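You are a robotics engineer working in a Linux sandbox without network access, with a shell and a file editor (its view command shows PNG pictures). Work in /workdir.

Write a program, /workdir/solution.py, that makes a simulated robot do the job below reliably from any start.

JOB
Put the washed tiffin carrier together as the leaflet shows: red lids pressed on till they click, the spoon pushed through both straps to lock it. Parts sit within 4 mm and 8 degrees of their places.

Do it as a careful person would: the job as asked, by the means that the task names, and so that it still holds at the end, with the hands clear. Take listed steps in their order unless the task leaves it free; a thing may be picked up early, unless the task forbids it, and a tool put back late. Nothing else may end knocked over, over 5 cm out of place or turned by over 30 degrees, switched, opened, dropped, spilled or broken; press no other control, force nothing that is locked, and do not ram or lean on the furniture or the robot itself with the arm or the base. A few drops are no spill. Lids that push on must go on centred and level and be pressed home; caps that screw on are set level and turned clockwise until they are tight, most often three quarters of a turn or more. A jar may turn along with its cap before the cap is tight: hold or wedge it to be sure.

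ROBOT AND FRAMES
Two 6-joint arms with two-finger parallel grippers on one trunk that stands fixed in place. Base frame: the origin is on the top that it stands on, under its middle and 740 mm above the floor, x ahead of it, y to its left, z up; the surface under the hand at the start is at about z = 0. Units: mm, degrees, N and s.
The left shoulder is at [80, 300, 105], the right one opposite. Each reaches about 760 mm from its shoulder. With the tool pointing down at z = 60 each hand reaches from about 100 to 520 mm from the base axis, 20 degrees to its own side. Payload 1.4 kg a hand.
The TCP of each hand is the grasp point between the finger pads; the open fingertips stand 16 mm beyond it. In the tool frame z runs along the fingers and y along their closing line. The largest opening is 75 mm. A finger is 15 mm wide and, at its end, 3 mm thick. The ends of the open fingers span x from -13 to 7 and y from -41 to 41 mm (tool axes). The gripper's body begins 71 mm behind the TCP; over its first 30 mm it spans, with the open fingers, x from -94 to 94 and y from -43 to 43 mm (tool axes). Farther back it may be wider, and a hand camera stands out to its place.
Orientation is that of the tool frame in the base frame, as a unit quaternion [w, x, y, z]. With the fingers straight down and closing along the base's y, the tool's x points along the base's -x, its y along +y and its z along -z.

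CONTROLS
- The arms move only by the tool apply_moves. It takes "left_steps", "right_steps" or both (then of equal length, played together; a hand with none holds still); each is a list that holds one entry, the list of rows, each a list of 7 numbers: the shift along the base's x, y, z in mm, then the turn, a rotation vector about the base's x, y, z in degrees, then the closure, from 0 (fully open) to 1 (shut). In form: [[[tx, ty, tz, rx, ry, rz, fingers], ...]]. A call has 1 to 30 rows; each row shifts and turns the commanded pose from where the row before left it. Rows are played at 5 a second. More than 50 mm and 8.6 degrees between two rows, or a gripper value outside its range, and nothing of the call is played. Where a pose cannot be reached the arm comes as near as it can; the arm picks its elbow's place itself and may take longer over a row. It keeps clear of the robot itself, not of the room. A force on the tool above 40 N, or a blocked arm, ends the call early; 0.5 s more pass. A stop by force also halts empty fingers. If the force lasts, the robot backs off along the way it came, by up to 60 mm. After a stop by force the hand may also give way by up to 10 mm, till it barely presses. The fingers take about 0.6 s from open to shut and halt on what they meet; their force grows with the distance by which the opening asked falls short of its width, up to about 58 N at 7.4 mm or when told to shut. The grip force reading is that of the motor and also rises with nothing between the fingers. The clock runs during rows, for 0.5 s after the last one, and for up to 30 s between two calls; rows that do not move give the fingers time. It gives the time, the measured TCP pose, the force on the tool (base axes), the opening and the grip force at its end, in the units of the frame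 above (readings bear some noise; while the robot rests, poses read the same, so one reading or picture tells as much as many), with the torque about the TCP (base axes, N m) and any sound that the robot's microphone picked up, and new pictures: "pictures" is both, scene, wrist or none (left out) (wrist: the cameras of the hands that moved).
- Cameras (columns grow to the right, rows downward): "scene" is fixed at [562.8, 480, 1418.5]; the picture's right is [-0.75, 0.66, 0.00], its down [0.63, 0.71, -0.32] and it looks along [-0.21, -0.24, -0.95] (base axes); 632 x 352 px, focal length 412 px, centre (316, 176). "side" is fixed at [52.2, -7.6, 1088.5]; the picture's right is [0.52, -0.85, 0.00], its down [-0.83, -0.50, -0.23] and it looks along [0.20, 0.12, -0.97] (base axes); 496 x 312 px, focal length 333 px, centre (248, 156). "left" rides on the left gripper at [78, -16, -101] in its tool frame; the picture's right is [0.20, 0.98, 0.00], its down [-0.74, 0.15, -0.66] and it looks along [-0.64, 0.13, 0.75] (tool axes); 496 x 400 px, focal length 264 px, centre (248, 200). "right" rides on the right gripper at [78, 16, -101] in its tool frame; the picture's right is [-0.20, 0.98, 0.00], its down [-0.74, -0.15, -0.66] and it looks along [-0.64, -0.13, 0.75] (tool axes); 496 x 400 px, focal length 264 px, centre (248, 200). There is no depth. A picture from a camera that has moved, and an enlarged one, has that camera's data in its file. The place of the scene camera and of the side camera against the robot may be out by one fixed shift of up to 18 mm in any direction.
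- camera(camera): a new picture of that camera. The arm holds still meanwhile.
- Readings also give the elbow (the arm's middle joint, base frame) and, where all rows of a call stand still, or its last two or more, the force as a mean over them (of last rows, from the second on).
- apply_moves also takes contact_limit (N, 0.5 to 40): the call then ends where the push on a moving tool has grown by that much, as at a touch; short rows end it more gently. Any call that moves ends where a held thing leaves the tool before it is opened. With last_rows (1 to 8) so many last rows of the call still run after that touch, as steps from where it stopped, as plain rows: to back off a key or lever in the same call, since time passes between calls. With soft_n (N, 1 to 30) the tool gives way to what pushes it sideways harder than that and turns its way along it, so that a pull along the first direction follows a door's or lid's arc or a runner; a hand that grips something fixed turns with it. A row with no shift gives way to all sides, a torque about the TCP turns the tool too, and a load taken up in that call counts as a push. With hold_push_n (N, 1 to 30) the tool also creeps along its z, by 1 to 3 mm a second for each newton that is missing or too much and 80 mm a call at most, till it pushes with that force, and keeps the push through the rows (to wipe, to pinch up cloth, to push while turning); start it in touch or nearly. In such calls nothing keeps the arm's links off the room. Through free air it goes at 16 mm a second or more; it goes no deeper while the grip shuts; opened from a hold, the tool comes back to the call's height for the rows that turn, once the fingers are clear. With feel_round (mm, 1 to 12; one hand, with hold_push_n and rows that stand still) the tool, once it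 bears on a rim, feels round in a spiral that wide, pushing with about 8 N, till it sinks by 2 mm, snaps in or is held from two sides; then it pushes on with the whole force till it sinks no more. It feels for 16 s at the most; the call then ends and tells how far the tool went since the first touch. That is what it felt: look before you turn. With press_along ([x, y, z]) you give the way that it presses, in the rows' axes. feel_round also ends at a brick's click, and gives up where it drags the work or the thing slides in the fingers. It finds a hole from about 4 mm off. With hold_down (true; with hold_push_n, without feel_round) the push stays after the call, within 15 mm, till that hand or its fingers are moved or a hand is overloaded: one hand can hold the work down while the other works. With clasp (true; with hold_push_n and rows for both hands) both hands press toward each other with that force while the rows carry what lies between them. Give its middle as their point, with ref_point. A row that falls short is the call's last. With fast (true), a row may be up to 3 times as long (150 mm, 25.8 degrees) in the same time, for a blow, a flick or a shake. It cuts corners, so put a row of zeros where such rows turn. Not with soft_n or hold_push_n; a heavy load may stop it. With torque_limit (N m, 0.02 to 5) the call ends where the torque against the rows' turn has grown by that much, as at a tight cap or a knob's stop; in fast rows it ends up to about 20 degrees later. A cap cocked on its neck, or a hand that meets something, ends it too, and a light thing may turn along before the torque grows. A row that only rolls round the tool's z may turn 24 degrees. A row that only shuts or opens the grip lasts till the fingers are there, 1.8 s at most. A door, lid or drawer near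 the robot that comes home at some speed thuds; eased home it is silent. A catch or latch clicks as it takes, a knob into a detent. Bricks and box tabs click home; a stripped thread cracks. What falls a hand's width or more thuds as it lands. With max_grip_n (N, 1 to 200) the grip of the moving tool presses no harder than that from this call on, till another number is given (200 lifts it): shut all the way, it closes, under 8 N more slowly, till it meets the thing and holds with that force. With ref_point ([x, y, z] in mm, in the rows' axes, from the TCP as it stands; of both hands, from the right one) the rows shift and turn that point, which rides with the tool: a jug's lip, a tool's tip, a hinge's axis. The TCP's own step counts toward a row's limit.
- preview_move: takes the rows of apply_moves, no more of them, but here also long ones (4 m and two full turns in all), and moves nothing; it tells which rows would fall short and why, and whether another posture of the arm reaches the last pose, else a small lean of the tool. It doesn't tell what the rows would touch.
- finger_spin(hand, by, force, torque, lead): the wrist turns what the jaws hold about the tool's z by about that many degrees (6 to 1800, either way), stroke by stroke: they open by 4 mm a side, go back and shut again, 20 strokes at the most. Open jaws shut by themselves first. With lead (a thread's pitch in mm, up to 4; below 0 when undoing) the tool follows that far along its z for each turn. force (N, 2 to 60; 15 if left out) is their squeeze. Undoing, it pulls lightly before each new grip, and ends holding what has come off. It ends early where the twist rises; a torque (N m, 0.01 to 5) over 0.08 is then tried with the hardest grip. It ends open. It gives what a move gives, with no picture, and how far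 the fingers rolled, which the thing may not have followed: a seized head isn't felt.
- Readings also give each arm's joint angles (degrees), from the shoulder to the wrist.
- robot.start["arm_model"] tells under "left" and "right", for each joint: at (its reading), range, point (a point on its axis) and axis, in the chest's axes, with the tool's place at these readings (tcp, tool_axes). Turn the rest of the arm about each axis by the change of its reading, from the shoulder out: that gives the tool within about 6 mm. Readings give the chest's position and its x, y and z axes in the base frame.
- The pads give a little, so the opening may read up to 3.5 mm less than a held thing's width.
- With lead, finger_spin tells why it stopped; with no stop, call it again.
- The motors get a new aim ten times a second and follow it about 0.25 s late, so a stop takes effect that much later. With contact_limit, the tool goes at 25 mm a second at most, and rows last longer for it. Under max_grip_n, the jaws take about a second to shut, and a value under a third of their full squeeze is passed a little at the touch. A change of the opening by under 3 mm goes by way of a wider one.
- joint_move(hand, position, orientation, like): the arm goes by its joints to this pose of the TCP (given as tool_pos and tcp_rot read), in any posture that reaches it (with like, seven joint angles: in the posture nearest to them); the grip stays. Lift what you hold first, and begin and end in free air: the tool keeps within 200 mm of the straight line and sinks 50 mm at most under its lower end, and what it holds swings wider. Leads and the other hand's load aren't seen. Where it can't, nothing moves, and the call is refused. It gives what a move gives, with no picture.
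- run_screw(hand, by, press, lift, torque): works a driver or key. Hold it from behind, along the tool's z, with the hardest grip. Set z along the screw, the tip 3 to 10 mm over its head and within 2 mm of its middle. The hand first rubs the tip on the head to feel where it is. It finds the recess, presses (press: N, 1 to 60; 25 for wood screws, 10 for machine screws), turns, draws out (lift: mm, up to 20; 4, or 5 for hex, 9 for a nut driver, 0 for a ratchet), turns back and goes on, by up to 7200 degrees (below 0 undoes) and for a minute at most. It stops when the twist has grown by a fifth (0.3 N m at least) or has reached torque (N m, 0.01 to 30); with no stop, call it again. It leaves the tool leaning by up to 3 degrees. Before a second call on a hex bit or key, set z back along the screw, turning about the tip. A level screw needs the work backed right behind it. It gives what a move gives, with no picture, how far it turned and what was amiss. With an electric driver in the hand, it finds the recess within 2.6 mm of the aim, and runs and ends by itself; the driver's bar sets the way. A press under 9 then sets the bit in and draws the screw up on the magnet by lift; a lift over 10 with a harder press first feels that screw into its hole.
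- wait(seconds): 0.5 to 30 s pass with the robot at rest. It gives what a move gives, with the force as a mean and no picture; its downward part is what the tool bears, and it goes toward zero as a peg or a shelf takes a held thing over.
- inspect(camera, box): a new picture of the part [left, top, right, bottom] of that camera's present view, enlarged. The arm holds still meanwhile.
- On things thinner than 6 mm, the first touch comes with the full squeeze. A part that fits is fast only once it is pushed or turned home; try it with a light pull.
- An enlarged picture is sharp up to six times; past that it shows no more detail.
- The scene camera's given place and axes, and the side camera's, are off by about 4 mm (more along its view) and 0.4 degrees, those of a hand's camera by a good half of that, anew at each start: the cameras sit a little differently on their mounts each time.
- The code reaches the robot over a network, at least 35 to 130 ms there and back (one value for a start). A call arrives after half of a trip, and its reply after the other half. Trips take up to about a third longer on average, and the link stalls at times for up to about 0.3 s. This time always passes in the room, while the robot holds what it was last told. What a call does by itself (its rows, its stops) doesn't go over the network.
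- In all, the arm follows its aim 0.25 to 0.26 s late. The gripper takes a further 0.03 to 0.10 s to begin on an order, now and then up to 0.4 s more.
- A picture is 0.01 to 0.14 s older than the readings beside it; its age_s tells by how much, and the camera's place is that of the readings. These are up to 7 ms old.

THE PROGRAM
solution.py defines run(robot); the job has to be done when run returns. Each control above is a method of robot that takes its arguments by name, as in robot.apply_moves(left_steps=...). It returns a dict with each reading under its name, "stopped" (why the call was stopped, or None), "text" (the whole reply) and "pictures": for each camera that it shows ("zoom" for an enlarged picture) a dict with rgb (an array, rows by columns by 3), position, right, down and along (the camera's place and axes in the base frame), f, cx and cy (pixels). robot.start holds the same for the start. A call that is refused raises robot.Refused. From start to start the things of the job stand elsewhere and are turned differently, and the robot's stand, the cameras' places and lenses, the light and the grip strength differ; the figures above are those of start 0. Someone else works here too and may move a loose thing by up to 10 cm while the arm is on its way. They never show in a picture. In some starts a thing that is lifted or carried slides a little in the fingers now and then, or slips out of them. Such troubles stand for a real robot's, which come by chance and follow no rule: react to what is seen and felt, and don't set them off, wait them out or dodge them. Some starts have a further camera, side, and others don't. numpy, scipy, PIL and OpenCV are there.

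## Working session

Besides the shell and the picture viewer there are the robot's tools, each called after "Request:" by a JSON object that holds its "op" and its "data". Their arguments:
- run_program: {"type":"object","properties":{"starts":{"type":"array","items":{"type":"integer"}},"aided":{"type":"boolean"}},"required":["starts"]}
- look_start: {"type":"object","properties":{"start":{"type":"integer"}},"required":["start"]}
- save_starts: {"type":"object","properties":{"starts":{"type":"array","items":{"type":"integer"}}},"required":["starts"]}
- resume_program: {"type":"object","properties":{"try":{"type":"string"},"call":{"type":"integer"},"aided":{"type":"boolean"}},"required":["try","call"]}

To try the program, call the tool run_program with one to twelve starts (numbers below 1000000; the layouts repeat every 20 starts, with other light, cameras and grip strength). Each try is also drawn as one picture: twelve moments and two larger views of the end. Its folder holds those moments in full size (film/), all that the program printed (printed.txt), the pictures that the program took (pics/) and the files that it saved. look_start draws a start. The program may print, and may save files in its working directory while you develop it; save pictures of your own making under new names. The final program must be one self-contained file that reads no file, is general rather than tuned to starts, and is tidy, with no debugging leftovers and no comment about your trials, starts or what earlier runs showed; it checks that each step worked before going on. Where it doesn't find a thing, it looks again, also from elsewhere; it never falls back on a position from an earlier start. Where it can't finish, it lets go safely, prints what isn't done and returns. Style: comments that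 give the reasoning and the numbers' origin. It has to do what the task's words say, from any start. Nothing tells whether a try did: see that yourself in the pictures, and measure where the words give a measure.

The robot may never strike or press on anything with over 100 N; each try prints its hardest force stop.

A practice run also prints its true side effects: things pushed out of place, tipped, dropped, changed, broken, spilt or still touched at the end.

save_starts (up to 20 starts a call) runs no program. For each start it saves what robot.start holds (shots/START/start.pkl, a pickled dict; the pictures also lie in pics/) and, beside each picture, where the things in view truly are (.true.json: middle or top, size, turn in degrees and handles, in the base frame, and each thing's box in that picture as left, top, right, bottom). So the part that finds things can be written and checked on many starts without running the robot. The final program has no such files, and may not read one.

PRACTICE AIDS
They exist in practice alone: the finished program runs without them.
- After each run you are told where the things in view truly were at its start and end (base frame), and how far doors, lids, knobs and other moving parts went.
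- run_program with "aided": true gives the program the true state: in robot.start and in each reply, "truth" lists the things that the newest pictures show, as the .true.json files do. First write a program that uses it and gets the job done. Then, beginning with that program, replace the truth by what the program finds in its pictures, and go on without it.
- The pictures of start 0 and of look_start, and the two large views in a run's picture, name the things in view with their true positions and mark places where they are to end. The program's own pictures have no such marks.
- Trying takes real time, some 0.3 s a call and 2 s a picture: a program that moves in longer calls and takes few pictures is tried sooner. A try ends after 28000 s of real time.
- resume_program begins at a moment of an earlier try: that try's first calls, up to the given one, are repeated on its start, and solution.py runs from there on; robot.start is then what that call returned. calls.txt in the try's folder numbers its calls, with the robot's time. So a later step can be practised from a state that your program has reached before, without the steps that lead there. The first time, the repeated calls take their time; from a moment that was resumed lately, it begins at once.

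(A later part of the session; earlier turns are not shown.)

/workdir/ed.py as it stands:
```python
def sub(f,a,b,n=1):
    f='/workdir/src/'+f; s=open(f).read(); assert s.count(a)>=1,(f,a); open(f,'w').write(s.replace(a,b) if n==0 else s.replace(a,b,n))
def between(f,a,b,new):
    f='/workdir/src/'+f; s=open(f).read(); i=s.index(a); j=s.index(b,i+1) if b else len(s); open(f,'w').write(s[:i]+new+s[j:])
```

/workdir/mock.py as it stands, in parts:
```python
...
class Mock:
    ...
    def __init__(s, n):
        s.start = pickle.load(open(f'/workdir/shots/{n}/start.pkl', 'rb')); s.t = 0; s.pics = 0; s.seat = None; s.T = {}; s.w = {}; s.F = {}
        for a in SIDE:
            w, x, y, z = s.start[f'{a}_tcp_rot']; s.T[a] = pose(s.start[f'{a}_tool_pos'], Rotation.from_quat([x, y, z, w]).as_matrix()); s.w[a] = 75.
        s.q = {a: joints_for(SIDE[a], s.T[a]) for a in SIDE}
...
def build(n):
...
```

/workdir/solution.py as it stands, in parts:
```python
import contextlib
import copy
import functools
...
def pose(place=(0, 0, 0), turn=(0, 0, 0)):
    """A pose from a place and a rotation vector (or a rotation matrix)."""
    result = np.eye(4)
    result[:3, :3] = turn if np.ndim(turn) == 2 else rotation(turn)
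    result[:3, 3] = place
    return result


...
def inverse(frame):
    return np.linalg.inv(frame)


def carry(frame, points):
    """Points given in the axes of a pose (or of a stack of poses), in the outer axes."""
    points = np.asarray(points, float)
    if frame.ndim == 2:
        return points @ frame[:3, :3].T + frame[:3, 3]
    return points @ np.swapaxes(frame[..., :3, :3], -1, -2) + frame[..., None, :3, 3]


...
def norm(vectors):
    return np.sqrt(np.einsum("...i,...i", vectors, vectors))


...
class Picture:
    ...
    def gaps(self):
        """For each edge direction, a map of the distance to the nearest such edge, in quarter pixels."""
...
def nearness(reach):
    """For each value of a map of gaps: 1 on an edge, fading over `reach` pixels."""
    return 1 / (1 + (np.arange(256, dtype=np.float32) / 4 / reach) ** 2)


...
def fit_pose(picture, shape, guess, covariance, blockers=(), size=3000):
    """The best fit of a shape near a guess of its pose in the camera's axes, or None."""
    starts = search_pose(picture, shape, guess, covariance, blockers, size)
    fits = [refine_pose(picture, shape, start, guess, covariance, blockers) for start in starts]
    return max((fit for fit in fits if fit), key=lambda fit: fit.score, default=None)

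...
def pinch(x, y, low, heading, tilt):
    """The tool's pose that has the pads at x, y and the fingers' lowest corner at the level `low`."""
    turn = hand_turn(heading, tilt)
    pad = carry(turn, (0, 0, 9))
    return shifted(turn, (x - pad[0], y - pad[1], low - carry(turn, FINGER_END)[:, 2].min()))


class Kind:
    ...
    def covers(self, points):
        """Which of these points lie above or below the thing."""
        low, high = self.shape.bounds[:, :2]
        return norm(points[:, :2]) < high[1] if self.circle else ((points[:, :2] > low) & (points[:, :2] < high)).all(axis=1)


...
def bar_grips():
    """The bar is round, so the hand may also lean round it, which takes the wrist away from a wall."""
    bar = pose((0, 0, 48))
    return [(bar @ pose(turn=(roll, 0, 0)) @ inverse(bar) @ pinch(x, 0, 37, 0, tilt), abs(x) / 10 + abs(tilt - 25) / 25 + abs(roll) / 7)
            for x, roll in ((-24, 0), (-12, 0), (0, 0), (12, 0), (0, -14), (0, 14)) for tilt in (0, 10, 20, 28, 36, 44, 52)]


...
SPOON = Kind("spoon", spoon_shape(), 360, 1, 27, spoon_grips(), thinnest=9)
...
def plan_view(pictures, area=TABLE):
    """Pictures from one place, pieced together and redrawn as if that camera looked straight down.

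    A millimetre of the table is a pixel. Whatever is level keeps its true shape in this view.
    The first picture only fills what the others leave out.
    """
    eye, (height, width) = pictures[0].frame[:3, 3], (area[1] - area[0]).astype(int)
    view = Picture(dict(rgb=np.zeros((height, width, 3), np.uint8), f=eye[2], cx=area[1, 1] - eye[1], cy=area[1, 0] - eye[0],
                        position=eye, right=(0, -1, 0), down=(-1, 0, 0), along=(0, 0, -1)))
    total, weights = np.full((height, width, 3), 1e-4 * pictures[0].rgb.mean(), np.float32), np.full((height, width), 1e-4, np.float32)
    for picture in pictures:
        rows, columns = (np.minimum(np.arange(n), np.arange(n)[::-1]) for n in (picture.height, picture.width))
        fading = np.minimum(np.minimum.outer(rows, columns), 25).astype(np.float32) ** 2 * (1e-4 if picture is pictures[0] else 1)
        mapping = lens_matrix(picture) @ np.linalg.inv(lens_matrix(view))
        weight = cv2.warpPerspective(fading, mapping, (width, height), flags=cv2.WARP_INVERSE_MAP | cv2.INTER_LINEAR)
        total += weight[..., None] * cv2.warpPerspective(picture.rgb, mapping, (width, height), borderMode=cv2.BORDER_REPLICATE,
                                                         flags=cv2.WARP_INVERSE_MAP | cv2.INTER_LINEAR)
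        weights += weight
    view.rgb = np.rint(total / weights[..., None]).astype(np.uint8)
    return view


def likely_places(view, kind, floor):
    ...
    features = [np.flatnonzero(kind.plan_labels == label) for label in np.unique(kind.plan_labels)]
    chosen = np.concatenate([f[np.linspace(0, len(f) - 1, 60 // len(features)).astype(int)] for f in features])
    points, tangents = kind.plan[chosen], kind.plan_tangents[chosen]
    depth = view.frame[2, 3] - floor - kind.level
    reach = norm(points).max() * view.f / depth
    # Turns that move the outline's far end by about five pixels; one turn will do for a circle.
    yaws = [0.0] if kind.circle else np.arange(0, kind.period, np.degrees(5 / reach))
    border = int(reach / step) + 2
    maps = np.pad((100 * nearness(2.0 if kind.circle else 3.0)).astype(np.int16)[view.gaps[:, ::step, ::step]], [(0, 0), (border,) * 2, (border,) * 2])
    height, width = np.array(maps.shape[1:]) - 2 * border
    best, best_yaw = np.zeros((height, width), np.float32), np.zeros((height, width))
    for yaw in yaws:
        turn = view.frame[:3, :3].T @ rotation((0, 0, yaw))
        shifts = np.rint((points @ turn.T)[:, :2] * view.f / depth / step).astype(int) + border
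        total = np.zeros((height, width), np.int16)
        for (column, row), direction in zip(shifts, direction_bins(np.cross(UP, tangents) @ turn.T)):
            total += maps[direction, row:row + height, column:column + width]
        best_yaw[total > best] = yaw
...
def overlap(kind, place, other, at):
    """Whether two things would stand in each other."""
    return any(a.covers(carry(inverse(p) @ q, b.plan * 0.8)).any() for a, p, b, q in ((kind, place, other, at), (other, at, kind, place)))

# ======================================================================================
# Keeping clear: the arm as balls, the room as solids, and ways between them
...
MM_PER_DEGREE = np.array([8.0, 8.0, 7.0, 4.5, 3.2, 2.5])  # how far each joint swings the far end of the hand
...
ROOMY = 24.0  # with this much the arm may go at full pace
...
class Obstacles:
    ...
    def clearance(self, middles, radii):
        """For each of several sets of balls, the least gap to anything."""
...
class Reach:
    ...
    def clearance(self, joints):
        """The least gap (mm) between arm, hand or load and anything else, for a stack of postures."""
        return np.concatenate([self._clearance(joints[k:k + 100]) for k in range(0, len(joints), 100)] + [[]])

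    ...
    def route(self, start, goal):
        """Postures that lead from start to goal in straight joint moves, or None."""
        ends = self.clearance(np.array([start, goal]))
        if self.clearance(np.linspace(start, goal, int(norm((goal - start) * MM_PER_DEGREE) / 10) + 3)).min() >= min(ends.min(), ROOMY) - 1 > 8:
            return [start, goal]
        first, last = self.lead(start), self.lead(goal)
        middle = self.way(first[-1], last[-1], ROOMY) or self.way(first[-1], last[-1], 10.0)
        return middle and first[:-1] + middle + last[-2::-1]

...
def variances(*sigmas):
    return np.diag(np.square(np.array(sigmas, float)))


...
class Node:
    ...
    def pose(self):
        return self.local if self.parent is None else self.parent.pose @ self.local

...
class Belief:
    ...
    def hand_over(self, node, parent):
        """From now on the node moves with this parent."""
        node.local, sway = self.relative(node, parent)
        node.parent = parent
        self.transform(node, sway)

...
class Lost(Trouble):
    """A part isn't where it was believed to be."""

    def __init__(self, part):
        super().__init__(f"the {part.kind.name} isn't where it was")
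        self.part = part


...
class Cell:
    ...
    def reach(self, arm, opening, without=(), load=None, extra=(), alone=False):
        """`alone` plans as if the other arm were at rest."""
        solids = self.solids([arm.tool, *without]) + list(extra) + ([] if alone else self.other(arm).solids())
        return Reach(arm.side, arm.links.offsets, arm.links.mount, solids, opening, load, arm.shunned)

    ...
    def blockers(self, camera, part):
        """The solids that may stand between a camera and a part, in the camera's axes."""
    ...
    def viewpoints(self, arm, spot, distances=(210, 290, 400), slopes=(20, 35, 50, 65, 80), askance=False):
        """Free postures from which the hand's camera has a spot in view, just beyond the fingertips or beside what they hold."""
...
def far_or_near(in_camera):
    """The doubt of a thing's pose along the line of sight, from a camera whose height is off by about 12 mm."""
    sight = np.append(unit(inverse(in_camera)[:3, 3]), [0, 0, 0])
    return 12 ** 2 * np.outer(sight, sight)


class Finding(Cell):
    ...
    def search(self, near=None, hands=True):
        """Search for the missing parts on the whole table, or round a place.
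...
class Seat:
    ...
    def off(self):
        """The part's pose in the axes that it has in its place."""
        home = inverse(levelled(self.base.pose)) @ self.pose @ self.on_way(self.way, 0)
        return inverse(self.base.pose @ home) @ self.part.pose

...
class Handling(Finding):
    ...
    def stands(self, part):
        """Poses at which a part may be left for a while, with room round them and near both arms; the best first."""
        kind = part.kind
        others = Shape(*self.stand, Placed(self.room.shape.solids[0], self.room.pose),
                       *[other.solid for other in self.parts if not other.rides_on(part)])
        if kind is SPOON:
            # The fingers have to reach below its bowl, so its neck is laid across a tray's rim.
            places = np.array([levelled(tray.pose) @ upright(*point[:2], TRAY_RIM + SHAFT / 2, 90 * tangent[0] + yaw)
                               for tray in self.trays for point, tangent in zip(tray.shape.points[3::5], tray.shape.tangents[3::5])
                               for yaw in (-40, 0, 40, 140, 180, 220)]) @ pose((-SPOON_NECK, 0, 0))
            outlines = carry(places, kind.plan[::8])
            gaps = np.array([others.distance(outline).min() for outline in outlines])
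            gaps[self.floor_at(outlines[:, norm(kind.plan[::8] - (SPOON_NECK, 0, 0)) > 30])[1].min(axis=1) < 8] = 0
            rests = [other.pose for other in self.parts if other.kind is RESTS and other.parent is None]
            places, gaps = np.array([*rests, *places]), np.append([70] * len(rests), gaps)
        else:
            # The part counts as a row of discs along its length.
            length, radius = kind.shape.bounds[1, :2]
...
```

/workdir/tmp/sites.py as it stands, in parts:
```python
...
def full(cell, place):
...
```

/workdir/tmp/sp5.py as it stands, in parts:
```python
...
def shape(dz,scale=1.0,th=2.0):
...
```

```bash
cd /workdir; sed -n 1540,2012p solution.py
```

```text
            self.note(reply)
            stopped = reply["stopped"] or next((key for key in reply if "out of reach" in key), None)
            amiss = stopped or next((key for key in reply if "leant on" in key), None)
            # After a stop the rows count from where the arm is.
            arm.aim = arm.joints if stopped else postures[:first + 30][-1]
            if stopped and arm.held:
                self.pause()  # if the part has slipped out, the fingers need a moment to show it
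            self.check_holds()
            if amiss:
                arm.shunned.append(arm.joints)
                return amiss

    def pause(self):
        self.note(self.robot.wait(seconds=0.5))
        self.check_holds()

    def check_holds(self):
        for arm in self.arms:
            if arm.held and not arm.held.kind.fills(arm.width):
                part, arm.held = arm.held, None
                self.belief.hand_over(part, None)
                raise Lost(part)

    def set_opening(self, arm, opening):
        arm.opening = min(opening, WIDE_OPEN)
        self.play(arm, [arm.aim, arm.aim])

    def travel(self, arm, goal):
        """Go to a posture by a free way."""
        if norm((goal - arm.joints) * MM_PER_DEGREE) < 15:
            return
        reach = self.reach_on_the_way(arm)
        reach.obstacles = Obstacles(reach.obstacles.solids + [Hull(corners((-2e3, 2e3), (-2e3, 2e3), (-9, CLUTTER - ROOMY)))])
        way = reach.route(arm.joints, goal)
        if way is None:
            raise Trouble(f"no free way for the {arm.name} arm")
        postures, arm.sag = [], np.zeros(6)  # what the joints give is another in each posture
        for a, b in zip(way, way[1:]):
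            # Rows stay well under 50 mm and 8.6 degrees, and are shorter where there is little room.
            # They are halved at either end, and a row of rest follows, lest the trailing arm cut the corner.
            joints = np.linspace(a, b, 11)
            pace = np.clip(reach.clearance(joints[1:-1]).mean() / ROOMY, 0.3, 0.8 if arm.held else 1.0)
            tools = tool_pose(arm.side, joints)
            steps = inverse(tools[:-1]) @ tools[1:]
            count = int(10 * max(norm(steps[:, :3, 3]).max() / 44, norm(rotation_vector(steps)).max() / 7.8) / pace) + 1
            shares = np.append(np.arange(count) + 0.5, [count, count]) / count
            postures += list(a + shares[:, None] * (b - a))
        ended = self.play(arm, postures)
        if ended:
            raise Trouble(f"the {arm.name} arm was stopped on its way: {ended}")
        # The rows are steps, so an error in the reckoning of the aim would stay. In free air the joints trail
        # their aim by their friction, give or take 4 mm in all; the more is left over, the surer it is an error.
        excess = arm.aim - arm.joints - STICKING * np.clip(postures[-1] - postures[-min(len(postures), 4)], -1, 1)
        arm.aim = arm.aim - np.interp(arm.swing(excess), (4, 8), (0.25, 1)) * excess

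    def rest(self, arm):
        posture = FOLDED if arm.held else REST
        if norm((arm.joints - posture) * MM_PER_DEGREE) > 60:
            self.travel(arm, posture)

    def glide(self, arm, tool, point=(0, 0, 0), slack=0.3, **options):
        """Make a short move toward a true pose of the tool, so that above all `point` gets to its place.

        The wrist's joints stick most, and each of their jerks throws the tool a millimetre off. So
        they stay as they are while they are right within `slack` degrees, and the three big joints
        make up for that. Each joint is aimed ahead by its friction; what is then left is taken for sag.
        """
        exact = arm.joints_to(tool)
        if joint_room(exact) < -4:
            raise Trouble(f"the {arm.name} arm can't reach that far")
        start = arm.joints
        moving = np.abs(exact - start) > [0, 0, 0, slack, slack, slack]
        goal = np.where(moving, exact, start)
        places = carry(tool_pose(arm.side, np.vstack([exact, goal + np.eye(4, 6, -1)])), [point])[:, 0]
        goal[:3] += np.linalg.solve((places[2:] - places[1]).T, places[0] - places[1])
        ahead = np.clip((goal - start) * [0.25, 0.25, 0.25, 9, 9, 9], -STICKING, STICKING)
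        step = step_between(*tool_pose(arm.side, np.array([start, goal])))
        count = int(max(norm(step[:3]) / 8, norm(step[3:]) / 4)) + 1
        ended = self.play(arm, list(np.linspace(start, goal, count + 1)[1:] + ahead + arm.sag), **options)
        if not ended and norm(arm.force) < 16:
            sag = arm.sag + 0.4 * moving * (goal - arm.joints)
            arm.sag = sag * MOST_SAG / max(arm.swing(sag), MOST_SAG)
        return ended

    def settle(self, arm, tool, tolerance, point=(0, 0, 0), slack=0.5, tries=6):
        """Glide till a point of the tool is within the tolerance of its place; its height counts half."""
        misses = []
        while True:
            shift, turn = arm.miss(tool, point)
            misses.append(norm(shift * (1, 1, 0.5)))
            if len(misses) > tries or (misses[-1] < tolerance and norm(turn) < 1.6 * slack):
                break
            ended = self.glide(arm, tool, point, slack)
            if ended:
                raise Trouble(f"the {arm.name} hand was stopped: {ended}")
        if min(misses) > tolerance + 2:
            raise Trouble(f"the {arm.name} hand doesn't get to where it is sent")

    # ---- looking

    def snap(self, name, box=None):
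        if box is None:
            return Picture(self.robot.camera(camera=name)["pictures"][name])
        return Picture(self.robot.inspect(camera=name, box=[int(side) for side in box])["pictures"]["zoom"])

    def photograph(self, arm, *parts, settled=False, focus=None):
        """A picture of these parts, or of what is near a focus, enlarged to about two pixels a millimetre."""
        if not settled:
            self.pause()
        lens, size = self.lenses[arm.name], np.array(self.lenses[arm.name].rgb.shape[1::-1])
        points = np.vstack([carry(part.pose, part.shape.points[::5]) for part in parts])
        if focus is not None:
            points = np.vstack([focus, points[norm(points - focus) < 125]])
        points = carry(inverse(arm.camera.pose), points)
        distance = max(points[:, 2].min(), 50)
        doubt = max(np.sqrt(np.trace(self.belief.doubt(part, arm.camera)[:3, :3])) for part in parts)
        low, high = np.clip(bounds_of(lens.pixels(points), (12 + 2 * doubt) * lens.f / distance), 0, size)
        share = max(((high - low) / size).max(), lens.f / distance / 2.2)
        if share > 0.75:
            return self.snap(arm.name)
        corner = np.clip((low + high - share * size) / 2, 0, size * (1 - share))
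        return self.snap(arm.name, [*corner, *(corner + share * size)])

    def blockers(self, camera, part):
        """The solids that may stand between a camera and a part, in the camera's axes."""
        solids = self.stand + [other.solid for other in self.parts if other is not part]
        if self.room and part is not self.room:
            solids.append(Placed(self.room.shape.solids[0], self.room.pose))  # the leaflet
        for arm in self.arms:
            solids += arm.fingers() + [Placed(RAIL, arm.tool.pose)] if camera.rides_on(arm.camera) else arm.solids()
        low, high = np.array([solid.bounds for solid in solids]).transpose(1, 0, 2)
        ends = carry(part.pose, bounds_of(part.shape.points))
        near = segment_gap((low + high) / 2, camera.place, ends.mean(axis=0)) < (norm(high - low) + norm(ends[1] - ends[0])) / 2
        back = inverse(camera.pose)
        return [(solid, back) for solid, chosen in zip(solids, near) if chosen]

    def see_fingers(self, arm, picture):
        """The fingers' outline tells how the camera sits on its mount."""
        guess, doubt = self.belief.relative(arm.tool, arm.camera)[0], self.belief.doubt(arm.tool, arm.camera) + FIT_FLOOR
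        fit = fit_pose(picture, finger_edges(arm.width, arm.side), guess, doubt)
        if fit and fit.support > 0.45:
            self.belief.learn(arm.tool, arm.camera, fit.in_camera, fit.information, doubt)

    def see(self, picture, camera, part, play=None, loose=None, enough=SEEN):
        """Fit a part in a picture and learn from it. Returns the fit, or None if the part isn't there.

        If it doesn't fit well where it should be, it (or `loose`, on which it rides) may have
        shifted by `play`, a covariance in that one's axes.
        """
        def holds(fit, support):
            return bool(fit) and fit.support >= support and fit.surprise < 30

        (guess, sway), blockers = self.belief.relative(part, camera), self.blockers(camera, part)
        doubt = self.belief.doubt(part, camera) + FIT_FLOOR
        fit = fit_pose(picture, part.shape, guess, doubt, blockers)
        if play is not None and not (holds(fit, 0.85) and fit.surprise < 10) and self.in_view(picture, camera, part) > IN_VIEW:
            sway = sway[:, (loose or part).slot]
            more = doubt + sway @ play @ sway.T
            wider = fit_pose(picture, part.shape, guess, more, blockers)
            # With this much freedom an outline always finds more to lie on, so it has to fit clearly better.
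            to_beat = fit.score + (0.15 if holds(fit, enough) else 0.09) if fit else 0.0
            if holds(wider, max(enough + 0.03, SEEN)) and wider.count >= 45 and wider.score > to_beat:
                self.belief.loosen(loose or part, play)
                fit, doubt = wider, more
        if not holds(fit, enough):
            return None
        self.belief.learn(part, camera, fit.in_camera, fit.information, doubt)
        part.confirmed = True
        return fit

    def viewpoints(self, arm, spot, distances=(210, 290, 400), slopes=(20, 35, 50, 65, 80), askance=False):
        """Free postures from which the hand's camera has a spot in view, just beyond the fingertips or beside what they hold."""
        tools = []
        for heading, slope, aside in itertools.product(range(0, 360, 20), slopes, (0, -24, 24) if arm.held or askance else [0]):
            # The camera looks 41 degrees ahead of the fingers; they leave its view free up to 8 degrees short of that.
            turn = hand_turn(heading + aside, 69 - slope)
            sight = rotation((0, 0, heading)) @ rotation((0, slope, 0)) @ [1, 0, 0]
            tools += [shifted(turn, spot - distance * sight - (turn @ arm.camera.local)[:3, 3]) for distance in distances]
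        reach = self.reach_on_the_way(arm)
        tools = np.array(tools)
        tools = tools[(tools[:, 2, 3] > CLUTTER + 25) & (reach.room(reach.joints(tools)) > 6)]
        joints = reach.joints(tools)
        return joints[reach.clearance(joints) > 26]

    def in_view(self, picture, camera, part):
        """The share of a part's outline that a picture should show."""
        in_camera = self.belief.relative(part, camera)[0]
        shown = Outline(picture, part.shape, in_camera, self.blockers(camera, part)).count
        return shown / max(len(part.shape.edges_seen_from(inverse(in_camera)[:3, 3])[0]), 1)

    def sights(self, arm, part, views):
        """For each posture: the share of a part that the hand's camera would see, and the camera's place in the part's axes."""
        shares, eyes, present = [], [], arm.joints
        for joints in views:
            arm.links.set_joints(joints)
            shares.append(self.in_view(self.lenses[arm.name], arm.camera, part))
            eyes.append(carry(inverse(part.pose), arm.camera.place))
        arm.links.set_joints(present)
        return np.array(shares), np.reshape(eyes, (-1, 3))

    def views_of(self, arm, part, near):
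        """Postures from which a part shows well and from close by, the best first; `near` is where the arm goes next."""
        tool, reach = tool_pose(arm.side, near), self.reach_on_the_way(arm)
        back = unit(tool[:3, 0] * (1, 1, 0))
        views = joints_for(arm.side, np.array([shifted(tool, far * back + up * UP)
                                               for far in (50, 100, 160) for up in (-30, 0, 40)]))
        views = views[reach.room(views) > 2]
        views = np.vstack([views[reach.clearance(views) > 20], self.viewpoints(arm, carry(part.pose, (0, 0, part.kind.height / 2)))])
        views = views[np.argsort(norm((views - near) * MM_PER_DEGREE))[:60]]
        shares, eyes = self.sights(arm, part, views)
        worths = np.minimum(shares, 0.75) - norm((views - near) * MM_PER_DEGREE) / 3000 - norm(eyes) / 2000
        return views[[k for k in np.argsort(-worths) if shares[k] > 0.2]]

    def calibrate(self, arm, marks):
        """Look from very different postures at the first of these parts that allows it, and at what stands round it."""
        choices = [(mark, self.viewpoints(arm, carry(mark.pose, (0, 0, 60)), (270, 350, 430))) for mark in marks]
        mark, views = max(choices, key=lambda choice: min(len(choice[1]), 8))
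        if not len(views):
            raise Trouble(f"the {arm.name} hand gets no view of the things")
        taken = [views[np.argmin(norm((views - np.median(views, axis=0)) * MM_PER_DEGREE))]]
        # Should the part have been moved since the survey, that mustn't be taken for an error of the cameras.
        self.belief.loosen(mark, variances(20, 20, 0, 0, 0, 10))
        sightings = 0
        for attempt in range(7):
            self.travel(arm, taken[-1])
            self.pause()
            picture = self.snap(arm.name)
            if self.see(picture, arm.camera, mark, PUSHED):
                sightings += 1
                for part in self.parts if sightings > 1 else ():
                    near = part.kind.radius and norm(part.place - arm.camera.place) < 450
                    if part is not mark and near and self.in_view(picture, arm.camera, part) > 0.7:
                        self.see(picture, arm.camera, part, PUSHED, enough=0.7)
            if sightings == 4 or attempt - sightings >= 2:
                break
            taken.append(views[np.argmax(norm(views[:, None] - taken).min(axis=1))])
        if sightings < 2:
            raise Lost(mark)

# A find must show some likeness to its kind; more if any small ring or straight edge resembles it.
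LIKE = {POT: 0.72, SPOON: 0.78, HANDLE: 0.62}
# Large things are looked for first: a tin's well looks much like a pot, and so does a red lid.
GROUPS = ((YELLOW_TRAY,), (CREAM_TRAY,), (FRAME, TWO_WELL_TIN, GROOVED_TIN, FLAT_LID, KNOB_LID),
          (POT_LID, LONG_DIVIDER, SHORT_DIVIDER, HANDLE), (POT, SPOON))
# Outward turns of an arm, times its bearings (upright, stretched up, folded), in which it may wait for a survey.
STANDBY = np.array([(-out, *bearing) for out in (0, 45, 90, -30)
                    for bearing in (REST[1:], (-10, 50, -30, 90, 90), (-10, 50, -30, 90, -90), FOLDED[1:])])
FIXTURES = {LONG_DIVIDER: HOLDER, SHORT_DIVIDER: HOLDER, SPOON: RESTS}


def far_or_near(in_camera):
    """The doubt of a thing's pose along the line of sight, from a camera whose height is off by about 12 mm."""
    sight = np.append(unit(inverse(in_camera)[:3, 3]), [0, 0, 0])
    return 12 ** 2 * np.outer(sight, sight)


class Finding(Cell):
    """The cell with its ways to find things of which it doesn't know where they are."""

    def __init__(self, robot):
        super().__init__(robot)
        # The fixed cameras may be out by a shift of up to 18 mm, and by 4 mm and 0.4 degrees more.
        self.posts = {name: self.belief.add(Node(None, lens.frame), 11, 11, 12, 0.4, 0.4, 0.4)
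                      for name, lens in self.lenses.items() if name not in SIDE}
        self.missing, self.mirages = [], []

    def floor_at(self, spots):
        """The level of the table or tray at these spots, and how far they are from a tray's rim."""
        inside = np.max([(tray.shape.bounds[1, :2] - np.abs(carry(inverse(tray.pose), spots)[..., :2])).min(axis=-1)
                         for tray in self.trays], axis=0)
        return TRAY_FLOOR * (inside > 0), np.abs(inside - 2) - 2

    def overlook(self, camera, pictures, area):
        """The plan view from a camera, and a node for the axes of that view."""
        for picture in pictures:
            picture.frame = camera.pose
        view = plan_view(pictures, area)
        return view, Node(camera, inverse(camera.pose) @ view.frame)

    def scan(self, name, spots):
        """A fixed camera's plan view of these spots, from pictures enlarged to nearly a pixel a millimetre."""
        lens, camera = self.snap(name), self.posts[name]
        seen, size = carry(inverse(camera.pose), spots), np.array([lens.width, lens.height])
        pixels, pictures = lens.pixels(seen), [lens]
        pixels = pixels[lens.inside(pixels, 0)]
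        if len(pixels):
            tile = size * np.clip(lens.f / np.median(seen[:, 2]) / 0.9, 1 / 6, 1)
            low, high = bounds_of(pixels, 8)
            counts = np.ceil((high - low) / tile / 0.95).astype(int)
            for step in np.ndindex(*counts):
                share = np.where(counts > 1, step / np.maximum(counts - 1, 1), 0.5)
                corner = np.clip(low + (high - low - tile) * share, 0, size - tile)
                if ((pixels > corner) & (pixels < corner + tile)).all(axis=1).mean() > 0.006:
                    pictures.append(self.snap(name, [*corner, *(corner + tile)]))
        return self.overlook(camera, pictures, bounds_of(spots[:, :2], 20))

    def judge(self, view, camera, kind, place):
        """Fit a thing of this kind near a place, if most of it would show."""
        part, back = Part(kind, None, place), inverse(view.frame)
        if self.in_view(view, camera, part) < 0.55:
            return None
        if kind.circle and kind.period:
            part.local = max((place @ upright(0, 0, 0, yaw) for yaw in range(0, kind.period, 6)),
                             key=lambda turned: Outline(view, kind.shape, back @ turned).lie(view, 2.5))
        doubt = variances(2.5, 2.5, 3 if kind is SPOON else 1, 0.4, 0.4, 3 if kind.period else 0.1) + far_or_near(back @ part.pose)
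        return fit_pose(view, kind.shape, back @ part.pose, doubt, self.blockers(camera, part), 600)

    def detect(self, view, camera, kinds):
        """The best finds of these kinds (each as often as it is listed), as kinds and fits.

        Two things can't stand in one place, so the better of two such finds rules the other out.
        """
        standing = [(part.kind, part.pose) for part in (self.parts if self.room else self.trays) if part.parent is None and part.kind.radius]
        finds = []
        for kind in dict.fromkeys(kinds):
            own, fits = view.only(kind.colour), []
            for place in likely_places(own, kind, TRAY_FLOOR / 2 + (kind is SPOON) * SPOON_REST):
                if self.room:
                    place[2, 3] += self.floor_at(place[:3, 3])[0] - TRAY_FLOOR / 2
                walled = self.room and (self.room.solid.distance(carry(place, [30 * UP]))[0] < 10
                                        or (inverse(self.room.pose) @ place)[0, 3] < TABLE_EDGE + 20)
                refuted = any(other is kind and norm(place[:2, 3] - at.place[:2]) < 20 for other, at in self.mirages)
                if len(fits) < kinds.count(kind) + (11 if kind.circle else 6) and not (
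                        walled or refuted or any(overlap(kind, place, *other) for other in standing)):
                    fits += filter(None, [self.judge(own, camera, kind, place)])
            # Each feature has to show: but for its bowl, the spoon looks like any straight rim.
            finds += [(kind, fit) for fit in fits if fit.likeness > LIKE.get(kind, 0.56)
                      and all((fit.labels == label).sum() >= 20 for label in set(kind.plan_labels))]
        wanted, result = list(kinds), []
        for kind, fit in sorted(finds, key=lambda find: -find[1].likeness):
            if kind in wanted and not any(overlap(kind, view.frame @ fit.in_camera, *other) for other in standing):
                wanted.remove(kind)
                standing.append((kind, view.frame @ fit.in_camera))
                result.append((kind, fit))
        return result

    def enter_find(self, part, camera, fit):
        """Believe a part to stand on the table where a fit has it."""
        place = camera.pose @ fit.in_camera
        floor = self.floor_at(place[:3, 3])[0] if self.room else 0.0
        on_rests = part.kind is SPOON
        self.belief.reset(part, None, upright(*place[:2, 3], floor + on_rests * SPOON_REST, yaw_of(place)),
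                          100, 100, 5 if on_rests else 0.2, 0.1, 0.1, 30 if part.kind.period else 0.1)
        # Such a small picture tells the direction well, but the distance hardly at all.
        noise = variances(1, 1, 1, 2, 2, 1) + 4 * far_or_near(fit.in_camera)
        self.belief.assume(part, camera, fit.in_camera, np.linalg.solve(np.eye(6) + fit.information @ noise, fit.information))

    def take_in(self, view, camera):
        """Look for the missing parts in a plan view; the trays first, since they tell where the room is."""
        for group in GROUPS:
            kinds = [part.kind for part in self.missing if part.kind in group]
            for kind, fit in self.detect(view, camera, kinds) if self.room or group in GROUPS[:2] else ():
                part = next(part for part in self.missing if part.kind is kind)
                self.enter_find(part, camera, fit)
                self.missing.remove(part)
                self.hazards = [] if kind is FRAME else self.hazards
                self.parts += [other for other in self.everything if other.rides_on(part) and self.room]
                self.trays += [part] * (not self.room)
                view.frame = camera.pose
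            if len(self.trays) == 2 and not self.room:
                yellow, cream = self.trays
                yaw = np.mean([wrapped(yaw_of(tray.pose), 90) for tray in self.trays])
                corner = upright(*(yellow.place + cream.place) / 2, yaw) @ pose(-BETWEEN_TRAYS)
                self.room = Part(ROOM, yellow, inverse(yellow.pose) @ corner)

    def stand_by(self, camera, spots, weights):
        """Take the arms to where they hide least of these spots from a camera. Returns which spots show."""
        shown = np.ones(len(spots), bool)
        for arm in self.arms:
            # A held part stays low. Turning outward has to wait till the walls are known.
            postures = STANDBY[3::4] if arm.held else STANDBY if self.room else STANDBY[:4]
            postures = postures[self.reach_on_the_way(arm).clearance(postures) > ROOMY]
            present, hidden = arm.joints, []
            for joints in (*postures, present):
                arm.links.set_joints(joints)
                hidden.append(Shape(*arm.solids()).hides(spots, camera.place))
            costs = np.array(hidden) @ weights + norm((np.vstack([postures, present]) - present) * MM_PER_DEGREE) / 500
            best = int(np.argmin(costs))
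            if best < len(postures):
                self.travel(arm, postures[best])
            shown &= ~hidden[best]
        return shown

    def sweep(self, spot):
        """Look round a spot with the hand camera that gets the best view from above."""
        for arm in sorted(self.arms, key=lambda arm: (bool(arm.held), -arm.side * spot[1])):
            self.rest(self.other(arm))
            views = self.viewpoints(arm, spot, (260, 330, 400), (50, 65, 80))
            if len(views):
                heights = (tool_pose(arm.side, views) @ arm.camera.local)[:, 2, 3]
                self.travel(arm, views[np.argmax(np.minimum(heights, 300) - norm((views - arm.joints) * MM_PER_DEGREE) / 10)])
                self.pause()
                return self.take_in(*self.overlook(arm.camera, [self.snap(arm.name)] * 2, bounds_of(spot[None, :2], 200)))

    def search(self, near=None, hands=True):
        """Search for the missing parts on the whole table, or round a place.

        Each fixed camera looks twice, the second time at what the arms hid. Then the hands' cameras look.
        """
        spots = np.array([(x, y, 20.0) for x in np.arange(*TABLE[:, 0], 20) for y in np.arange(*TABLE[:, 1], 20)])
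        if near is not None:
            spots = spots[norm((spots - near)[:, :2]) < 200]
        likely = np.exp(-(norm((spots - ((330, 0, 0) if near is None else near))[:, :2]) / (520 if near is None else 130)) ** 4)
        for name, camera in self.posts.items():
            weights = likely
            for _ in range(3 if near is None else 2):
                if self.missing and weights.max() > 0.3:
                    weights = np.where(self.stand_by(camera, spots, weights), 0.1 * weights, weights)
                    self.take_in(*self.scan(name, spots))
        if hands and self.room:
            likely = likely * (self.room.solid.distance(spots) > 15)
            while self.missing and likely.max() > 0.5:
                spot = spots[np.argmax(likely)]
                likely = likely * (norm(spots - spot) > (150 if near is None else 95))
                self.sweep(spot)

    def survey(self, kinds):
        """Find the room and all the things in it."""
        self.missing = [self.belief.add(Part(kind, None, np.eye(4)), *np.zeros(6)) for kind in kinds]
        self.everything = self.missing + [self.belief.add(Part(FIXTURES[part.kind], part, np.eye(4)), *np.zeros(6))
                                          for part in self.missing if part.kind in FIXTURES]
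        for arm in self.arms:
            self.rest(arm)
        self.search(hands=False)
        if not self.room:
            raise Trouble("the trays aren't seen")

    def leave_fixtures(self, part):
        for other in self.everything:
            if other.parent is part and other.kind in FIXTURES.values():
                self.belief.hand_over(other, None)

    def refind(self, part):
        """Search for a part that isn't where it was believed to be; what stands on it has gone with it."""
        for arm in self.arms:
            self.rest(arm)
        self.leave_fixtures(part)
        self.belief.hand_over(part, None)
        if not part.confirmed:
            self.mirages.append((part.kind, Node(self.room, inverse(self.room.pose) @ part.pose)))
        if part.kind is FRAME:  # it is tall, and may be anywhere within 10 cm
            self.hazards = [Placed(Hull(corners((-150, 150), (-150, 150), (0, STRAP_TOP))), upright(*part.place))]
        self.parts = [other for other in self.parts if not other.rides_on(part)]
        self.missing.append(part)
        self.search(part.place)

    def known(self, kind):
        """The parts of a kind that stand on the table, after a search if none is known."""
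        for attempt in range(3):
            parts = [part for part in self.parts if part.kind is kind and part.parent is None]
            if parts:
                return parts
            if attempt:
                self.mirages = []  # a close look may have been wrong to rule a place out
            if attempt < 2:
                self.search()
        raise Missing(f"the {kind.name} isn't found")

# ======================================================================================
# Picking parts up and setting them down
# ======================================================================================

HOVER = 60.0  # from this far above a part, the hand's camera sees all of it
SPARE, LET_GO = 14.0, 6.0  # the opening beyond a part's width, to take it and to leave it
GUARD = 25.0  # N; ends a move at a touch, and is more than the joints' friction shows
BORNE = 6.0  # N; with this much more force a part is known to rest on something
# How far a part may have shifted unseen: in its own axes, in the stack or as it was let go ...
JOSTLED, BRUSHED = variances(0.4, 0.4, 0, 0, 0, 0.4), variances(4, 4, 0, 0, 0, 4)
ASKEW = variances(4, 4, 4, 7, 7, 7)
# ... and in the tool's axes, as the pads closed on it or as it slid between them.
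PINCHED, SLID = variances(1.5, 1.5, 0.5, 1, 1.5, 3), variances(4, 0.5, 4, 1.5, 7, 3)
CREPT = variances(0.1, 0, 0.1, 0, 0.2, 0)
```

```bash
cd /workdir; sed -n 305,436p src/h_handling.py
```

```text
    def look_at_seat(self, arm, seat):
        """Update the part and what it goes onto. Seen in one picture, the two share that camera's errors."""
        part, stack = seat.part, [] if seat.base is self.room else [seat.base]
        seen = expected = False
        self.belief.loosen(part, in_hand(CREPT, part))
        for looker in filter(None, (arm, self.watcher)):
            picture = self.photograph(looker, part, *stack, settled=looker is not arm, focus=seat.focus)
            if stack and looker is self.watcher:
                self.look_at_stack(looker, picture, seat.base, BRUSHED)
                of_hand, of_hold = seat.left_to_watcher()
                self.belief.loosen(arm.tool, of_hand)
                self.belief.loosen(part, in_hand(of_hold, part))
            if self.in_view(picture, looker.camera, part) > IN_VIEW / 2:
                seen |= bool(self.look_at_held(picture, looker, part, seat.shows_slips(looker is arm)))
                expected |= self.shows(looker, part)
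            if stack and looker is arm:
                self.look_at_stack(looker, picture, seat.base, BRUSHED)
        if stack and expected and not seen:  # onto the table it can also be set by feel
            raise Trouble(f"the {part.kind.name} isn't seen in the hand")
        if seat.is_snagged():
            raise Trouble(f"the {part.kind.name} has caught on a strap")
        self.follow_hold(arm, seat)

    def watch_post(self, arm, seat):
        """The posture from which the free hand's camera best sees the held part's side as it goes in, if there is one."""
        watcher, present = self.other(arm), arm.joints
        views = self.viewpoints(watcher, seat.focus, (200, 250, 320, 400), (10, 25, 40, 50, 60), askance=True)
        for distance in (seat.rise, *seat.gates, seat.early):
            arm.links.set_joints(arm.joints_to(seat.tool(distance)))
            views = views[self.reach_on_the_way(watcher).clearance(views) > ROOMY]
        worths = np.zeros(len(views))
        for distance in (seat.gates[0], seat.early):
            arm.links.set_joints(arm.joints_to(seat.tool(distance)))
            shares, eyes = self.sights(watcher, seat.part, views)
            worths += shares * np.abs(unit(eyes)[:, 1]) - norm(eyes) / 2000
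        arm.links.set_joints(present)
        say("watch", len(views), worths.max(initial=-9))
        return views[np.argmax(worths)] if worths.max(initial=0) > 0.12 else None

    # ---- taking

    def withdraw(self, arm, height):
        """Rise straight up, as far toward this height above the present place as the arm reaches."""
        here = arm.tool.pose
        heights = np.arange(0, height + 5, 5.0)
        within = joint_room(arm.joints_to(np.array([shifted(here, h * UP) for h in heights]))) > 1
        for step in spaced(0, heights[max(np.argmin(np.append(within, False)) - 1, 0)], 35):
            ended = self.glide(arm, shifted(here, step * UP))
            if ended:
                raise Trouble(f"the {arm.name} hand was stopped as it rose: {ended}")

    def back_out(self, arm, seat):
        """Draw the held part out of its seat by the way that it came."""
        for distance in spaced(min(seat.misfit()[0], seat.rise), seat.rise, 18):
            self.glide(arm, seat.tool(distance), seat.point(distance))

    def pick(self, arm, part, grip):
        """Take a part; `grip` is the tool's pose in the part's axes."""
        def tool(height=0.0):
            return pose(carry(part.pose, grip[:3, 3]) + height * UP, (levelled(part.pose) @ grip)[:3, :3])

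        self.rest(self.other(arm))
        if self.sights(arm, part, [arm.joints_to(tool(HOVER))])[0][0] < IN_VIEW:
            self.look_over(arm, part, arm.joints_to(tool(HOVER)))
        self.travel(arm, arm.joints_to(tool(HOVER)))
        self.set_opening(arm, part.kind.width + SPARE)
        # Just above the part the fingers can't touch it yet, whatever the first look got wrong.
        above = min(part.kind.height - carry(grip, FINGER_END)[:, 2].min() + 8, HOVER - 10)
        for height, lower, tolerance in ((HOVER, above, 2.5), (above, 3, 1.0)):
            if not self.look(arm, part, PUSHED) and self.shows(arm, part):
                raise Lost(part)
            self.settle(arm, tool(height), tolerance)
            if any(self.glide(arm, tool(step), contact_limit=GUARD) for step in spaced(height, lower, 15)):
                raise Trouble(f"the fingers met something on their way to the {part.kind.name}")
        self.settle(arm, tool(), 1.0, tries=3)
        self.set_opening(arm, 0)
        # The pads give, so a thick part reads narrower than it is, unless something else is pinched with it.
        if not part.kind.fills(arm.width) or arm.width > max(part.kind.width, 6.5):
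            arm.shunned.append(arm.joints)
            raise Trouble(f"the fingers closed to {arm.width:.1f} mm on the {part.kind.name}")
        self.leave_fixtures(part)
        seat = part.seat if part.parent else None
        self.belief.hand_over(part, arm.tool)
        self.belief.loosen(part, in_hand(PINCHED, part))
        # The pads centre the part between them, and a flat part also lies flat on them.
        self.belief.assume(arm.tool, part, grip, np.diag([0, 1 / 0.4 ** 2, 0, *np.array([1, 0, 1]) * part.kind.flat / 0.7 ** 2]))
        arm.held = part
        if seat:
            seat.hold = part.local
            self.back_out(arm, seat)
        else:
            self.withdraw(arm, HOVER)

    # ---- setting down

    def creep(self, arm, seat, start, end, aside):
        """Move the held part on in short steps. Tells if something bore it or stood in its way."""
        back, sag = seat.back, arm.sag
        for distance in spaced(start, end, 1.2 if seat.room < 1 else 2.2):
            goal, point = seat.tool(distance, aside), seat.point(distance)
            ended, lag = self.glide(arm, goal, point, seat.slack), -arm.miss(goal, point)[0] @ back
            # Far from the fingers, little force is enough to turn the soft wrist; then only the lag tells.
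            if ended or lag > (1 if arm.force @ back > seat.drag + BORNE else 3.2):
                arm.sag = sag
                return True
        return False

    def press(self, arm):
        """Push straight down, by aiming ever deeper, till there is a click or far more force than one takes."""
        for _ in range(8):
            deeper = joints_for(arm.side, shifted(tool_pose(arm.side, arm.aim), -1.5 * UP))
            if arm.force[2] > (12 if "snap" in self.heard else 24) or self.play(arm, [deeper]):
                break
        return "snap" in self.heard

    def enter(self, arm, seat, gate):
        """Bring the held part from just before a gate through it; after the last one, to its place.

        Returns how far it then is from its place.
        """
        home, watched, aside = gate < 10, seat.focus is not None, np.eye(4)
        for attempt in range(seat.attempts):
            self.look_at_seat(arm, seat)
            self.settle(arm, seat.tool(gate + 3, aside), max(seat.room / 2, 0.5), seat.point(gate + 3), seat.slack)
            self.heard = ""
            borne = self.creep(arm, seat, gate + 3, -4 if home else gate - seat.depth, aside)
            if seat.base is self.room or not (borne or home or watched):
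                return gate - seat.depth
            for part in seat.base.lineage:
                self.belief.loosen(part, JOSTLED)
            if seat.clicks:
                if self.press(arm):
```

```bash
cd /workdir; export OMP_NUM_THREADS=1 PYTHONPATH=/workdir:$PYTHONPATH; cp -r src tmp/src_before_tidy; cat > tmp/tidy.py <<'EOF'
from ed import *
import glob
def s(a, b):
    fs = [f for f in sorted(glob.glob('src/[a-y]_*.py')) if a in open(f).read()]
    assert len(fs) == 1, (a, fs)
    t = open(fs[0]).read(); assert t.count(a) == 1, a
    open(fs[0], 'w').write(t.replace(a, b))

s('import contextlib\n', '''"""Puts the washed tiffin carrier together in the leaflet's order and locks it with the spoon.

Every part is known by its edges, which are fitted to the pictures. The fixed cameras find the parts
roughly; the hands' cameras then measure them from close by, and at the same time how far the arms'
readings are off. Each part is taken with a grip that also suits its place, is seen there together
with that place, goes in by short steps, and is checked afterwards: a red lid by its click, all else
by a picture. If a step goes amiss, the program looks how things stand and does that step again.

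Units are mm, degrees and N.
"""

import contextlib
''')
s('''    return [(bar @ pose(turn=(roll, 0, 0)) @ inverse(bar) @ pinch(x, 0, 37, 0, tilt), abs(x) / 10 + abs(tilt - 25) / 25 + abs(roll) / 7)
''', '''    return [(bar @ pose(turn=(roll, 0, 0)) @ inverse(bar) @ pinch(x, 0, 37, 0, tilt),
             abs(x) / 10 + abs(tilt - 25) / 25 + abs(roll) / 7)
''')
s('''    total, weights = np.full((height, width, 3), 1e-4 * pictures[0].rgb.mean(), np.float32), np.full((height, width), 1e-4, np.float32)
''', '''    total = np.full((height, width, 3), 1e-4 * pictures[0].rgb.mean(), np.float32)
    weights = np.full((height, width), 1e-4, np.float32)
''')
s('''    maps = np.pad((100 * nearness(2.0 if kind.circle else 3.0)).astype(np.int16)[view.gaps[:, ::step, ::step]], [(0, 0), (border,) * 2, (border,) * 2])
''', '''    maps = (100 * nearness(2.0 if kind.circle else 3.0)).astype(np.int16)[view.gaps[:, ::step, ::step]]
    maps = np.pad(maps, [(0, 0), (border, border), (border, border)])
''')
s('''    return any(a.covers(carry(inverse(p) @ q, b.plan * 0.8)).any() for a, p, b, q in ((kind, place, other, at), (other, at, kind, place)))
''', '''    return any(a.covers(carry(inverse(p) @ q, b.plan * 0.8)).any()
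               for a, p, b, q in ((kind, place, other, at), (other, at, kind, place)))
''')
s('''        if self.clearance(np.linspace(start, goal, int(norm((goal - start) * MM_PER_DEGREE) / 10) + 3)).min() >= min(ends.min(), ROOMY) - 1 > 8:
''', '''        straight = np.linspace(start, goal, int(norm((goal - start) * MM_PER_DEGREE) / 10) + 3)
        if self.clearance(straight).min() >= min(ends.min(), ROOMY) - 1 > 8:
''')
s('''        views = np.vstack([views[reach.clearance(views) > 20], self.viewpoints(arm, carry(part.pose, (0, 0, part.kind.height / 2)))])
''', '''        middle = carry(part.pose, (0, 0, part.kind.height / 2))
        views = np.vstack([views[reach.clearance(views) > 20], self.viewpoints(arm, middle)])
''')
s('''        doubt = variances(2.5, 2.5, 3 if kind is SPOON else 1, 0.4, 0.4, 3 if kind.period else 0.1) + far_or_near(back @ part.pose)
        return fit_pose(view, kind.shape, back @ part.pose, doubt, self.blockers(camera, part), 600)
''', '''        guess, doubt = back @ part.pose, variances(2.5, 2.5, 3 if kind is SPOON else 1, 0.4, 0.4, 3 if kind.period else 0.1)
        return fit_pose(view, kind.shape, guess, doubt + far_or_near(guess), self.blockers(camera, part), 600)
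''')
s('''        standing = [(part.kind, part.pose) for part in (self.parts if self.room else self.trays) if part.parent is None and part.kind.radius]
''', '''        standing = [(part.kind, part.pose) for part in (self.parts if self.room else self.trays)
                    if part.parent is None and part.kind.radius]
''')
s('''                               for tray in self.trays for point, tangent in zip(tray.shape.points[3::5], tray.shape.tangents[3::5])
''', '''                               for tray in self.trays
                               for point, tangent in zip(tray.shape.points[3::5], tray.shape.tangents[3::5])
''')
s('''# A find must show some likeness to its kind;''', '''# ======================================================================================
# Searching for parts with the fixed cameras and with the hands' cameras
# ======================================================================================

# A find must show some likeness to its kind;''')
s('''    def __init__(self, part):
        super().__init__(f"the {part.kind.name} isn't where it was")
''', '''    def __init__(self, part, how="isn't where it was"):
        super().__init__(f"the {part.kind.name} {how}")
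''')
s('''                self.belief.hand_over(part, None)
                raise Lost(part)
''', '''                self.belief.hand_over(part, None)
                raise Lost(part, "has slipped out of the fingers")
''')
EOF
python3 tmp/tidy.py
cat > build.sh <<'EOF'
#!/bin/bash
# build.sh [experiment.py] : development build; build.sh final : the final program
cd /workdir
if [ "$1" = final ]; then
python3 - <<'PY'
import glob, re
t = ''.join(open(f).read() for f in sorted(glob.glob('src/[a-y]_*.py')))
t = ''.join(l for l in t.splitlines(True) if not re.match(r' *say\(', l))
bar = '# ' + '=' * 86 + '\n'
t = re.sub(r'\n+(' + bar + r'# )', r'\n\n\n\1', t)
open('solution.py', 'w').write(t)
PY
else cat src/[a-z]_*.py $1 > solution.py; fi
python3 -m py_compile solution.py && wc -l solution.py
EOF
./build.sh final; grep -n "=====" -A1 solution.py | grep -v "=====" | grep "#" ; awk 'length>130 {print FNR": "length}' solution.py; cat > tmp/lint.py <<'EOF'
import ast, sys, collections, re
src = open('solution.py').read(); tree = ast.parse(src)
names = collections.Counter(n.id for n in ast.walk(tree) if isinstance(n, ast.Name) and isinstance(n.ctx, ast.Load))
attrs = collections.Counter(n.attr for n in ast.walk(tree) if isinstance(n, ast.Attribute) and isinstance(n.ctx, ast.Load))
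for n in tree.body:
    if isinstance(n, (ast.FunctionDef, ast.ClassDef)) and not names[n.name]: print('unused def', n.name)
    if isinstance(n, ast.Assign):
        for t in n.targets:
            for x in ast.walk(t):
                if isinstance(x, ast.Name) and not names[x.id]: print('unused const', x.id)
    if isinstance(n, ast.ClassDef):
        for m in n.body:
            if isinstance(m, ast.FunctionDef) and not m.name.startswith('__') and not attrs[m.name]: print('unused method', n.name, m.name)
for n in ast.walk(tree):
    if isinstance(n, ast.Attribute) and isinstance(n.ctx, ast.Store) and not attrs[n.attr]: print('unused attr', n.attr, n.lineno)
    if isinstance(n, ast.FunctionDef):
        loads = {x.id for x in ast.walk(n) if isinstance(x, ast.Name) and isinstance(x.ctx, ast.Load)}
        for x in ast.walk(n):
            if isinstance(x, ast.Name) and isinstance(x.ctx, ast.Store) and x.id not in loads and x.id != '_': print('unused local', n.name, x.id, x.lineno)
        for a in n.args.args:
            if a.arg not in loads and a.arg != 'self': print('unused arg', n.name, a.arg, n.lineno)
import builtins
defined = set(dir(builtins)) | {x.id for x in ast.walk(tree) if isinstance(x, ast.Name) and isinstance(x.ctx, ast.Store)} | {n.name for n in ast.walk(tree) if isinstance(n, (ast.FunctionDef, ast.ClassDef))} | {a.arg for n in ast.walk(tree) if isinstance(n, ast.arguments) for a in n.args + n.kwonlyargs + [x for x in (n.vararg, n.kwarg) if x]} | {(a.asname or a.name).split('.')[0] for n in ast.walk(tree) if isinstance(n, (ast.Import, ast.ImportFrom)) for a in n.names} | {n.name for n in ast.walk(tree) if isinstance(n, ast.ExceptHandler)}
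print('undefined', [k for k in names if k not in defined])
for i, l in enumerate(src.splitlines(), 1):
    if re.search(r'\b(trial|trials|tries|runs?|starts?|tested|debug|truth)\b', l) and ('#' in l or '"""' in l): print(i, l.strip())
EOF
python3 tmp/lint.py; head -30 mock.py
```

```text
2886 solution.py
24-# Poses (4 x 4 matrices) and the arms' kinematics
177-# Solids and shapes: what hides things, what a hand may bump into, which edges a part shows
395-# The parts, the room and the hand. All measures are in mm and were taken from close-up
616-# Pictures, and fitting a part's edges to them
848-# The kinds of parts, and the ways to take hold of them
965-# Finding parts anywhere on the table
1041-# Keeping clear: the arm as balls, the room as solids, and ways between them
1242-# Where things are: a tree of poses, with one Kalman filter for all their errors
1414-# The arms
1502-# Moving and looking
1808-# Searching for parts with the fixed cameras and with the hands' cameras
2033-# Picking parts up and setting them down
2721-# The job
unused def run
unused arg point distance 2125
unused arg shows_slips own_camera 2137
unused attr matched 752
undefined []
100 # The arm's measures, read off robot.start["arm_model"] (mm and degrees).
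396 # pictures. A part's origin is the middle of its foot, and its x runs along the strap line.
472 """A disc with a knob, whose upright side runs from knob_low to knob_high."""
511 """The spoon's x runs along the middle of its shaft, from the tip to the bowl."""
1180 """Postures that lead from start to goal in straight joint moves, or None."""
1190 """Postures that lead from start to goal with a margin, or None.
1298 # The readings are truest where the hand starts, so the shift counts from there.
2063 """From start to end in equal steps no longer than the stride, without the start."""
2206 """The spoon's place. It comes in level from either side, and may start a little rolled."""
# kinematic mock with perfect vision: python3 mock.py layouts... (V=1 verbose)
from hz import *
import hz, sys, json, time, re
os.chdir('/workdir/tmp/h')
NAMES = {'tiffin frame': FRAME, 'two-well tin': TWO_WELL_TIN, 'pickle pot': POT, 'deep grooved tin': GROOVED_TIN, 'long divider': LONG_DIVIDER, 'short divider': SHORT_DIVIDER, 'flat inner lid': FLAT_LID, 'black-knobbed lid': KNOB_LID, 'carrying handle': HANDLE, 'locking spoon': SPOON, 'pickle pot lid': POT_LID}
def truth(st):
    out = {}
    for f in glob.glob(f'/workdir/shots/{st}/pics/*.true.json'):
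        for x in json.load(open(f))['things']: out[(x['name'], tuple(x['centre']))] = x
    return [(NAMES[x['name']], x['centre'], x['yaw'], x['foot_top_z'][0]) for x in out.values()]
class Mock:
    class Refused(Exception): pass
    truth = None
    def __init__(s, n):
        s.start = pickle.load(open(f'/workdir/shots/{n}/start.pkl', 'rb')); s.t = 0; s.pics = 0; s.seat = None; s.T = {}; s.w = {}; s.F = {}
        for a in SIDE:
            w, x, y, z = s.start[f'{a}_tcp_rot']; s.T[a] = pose(s.start[f'{a}_tool_pos'], Rotation.from_quat([x, y, z, w]).as_matrix()); s.w[a] = 75.
        s.q = {a: joints_for(SIDE[a], s.T[a]) for a in SIDE}
    def reply(s):
        r = dict(stopped=None, time_s=s.t)
        for arm in s.cell.arms:
            a = arm.name; F = np.zeros(3); aim = joints_for(arm.side, s.T[a]); band = np.array([.08, .15, .15, .45, .45, .45]); s.q[a] = np.clip(s.q[a], aim - band, aim + band); T = tool_pose(arm.side, s.q[a])
            if arm.held and s.seat and s.seat.part is arm.held:
                home = s.seat.pose @ s.seat.on_way(s.seat.way, 0); off = (inverse(home) @ arm.links.mount @ tool_pose(arm.side, s.q[a] + arm.links.offsets) @ arm.tool.local @ arm.held.local)[:3, 3]; d = off @ s.seat.axis
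                if d < 0 and norm(off) < 15 and s.seat.kind is not SPOON:
                    T = shifted(T, -d * UP); F = -4 * d * UP
                    if s.seat.clicks: r['heard'] = 'snap'
            x, y, z, w = Rotation.from_matrix(T[:3, :3]).as_quat(); q = joints_for(arm.side, T)
            if not np.isfinite(q).all(): raise RuntimeError('unreachable')
            r.update({f'{a}_tool_pos': T[:3, 3], f'{a}_tcp_rot': [w, x, y, z], f'{a}_joint angles': np.insert(q, 2, 0), f'{a}_grip_width': s.w[a], f'{a}_contact_force': F})
```

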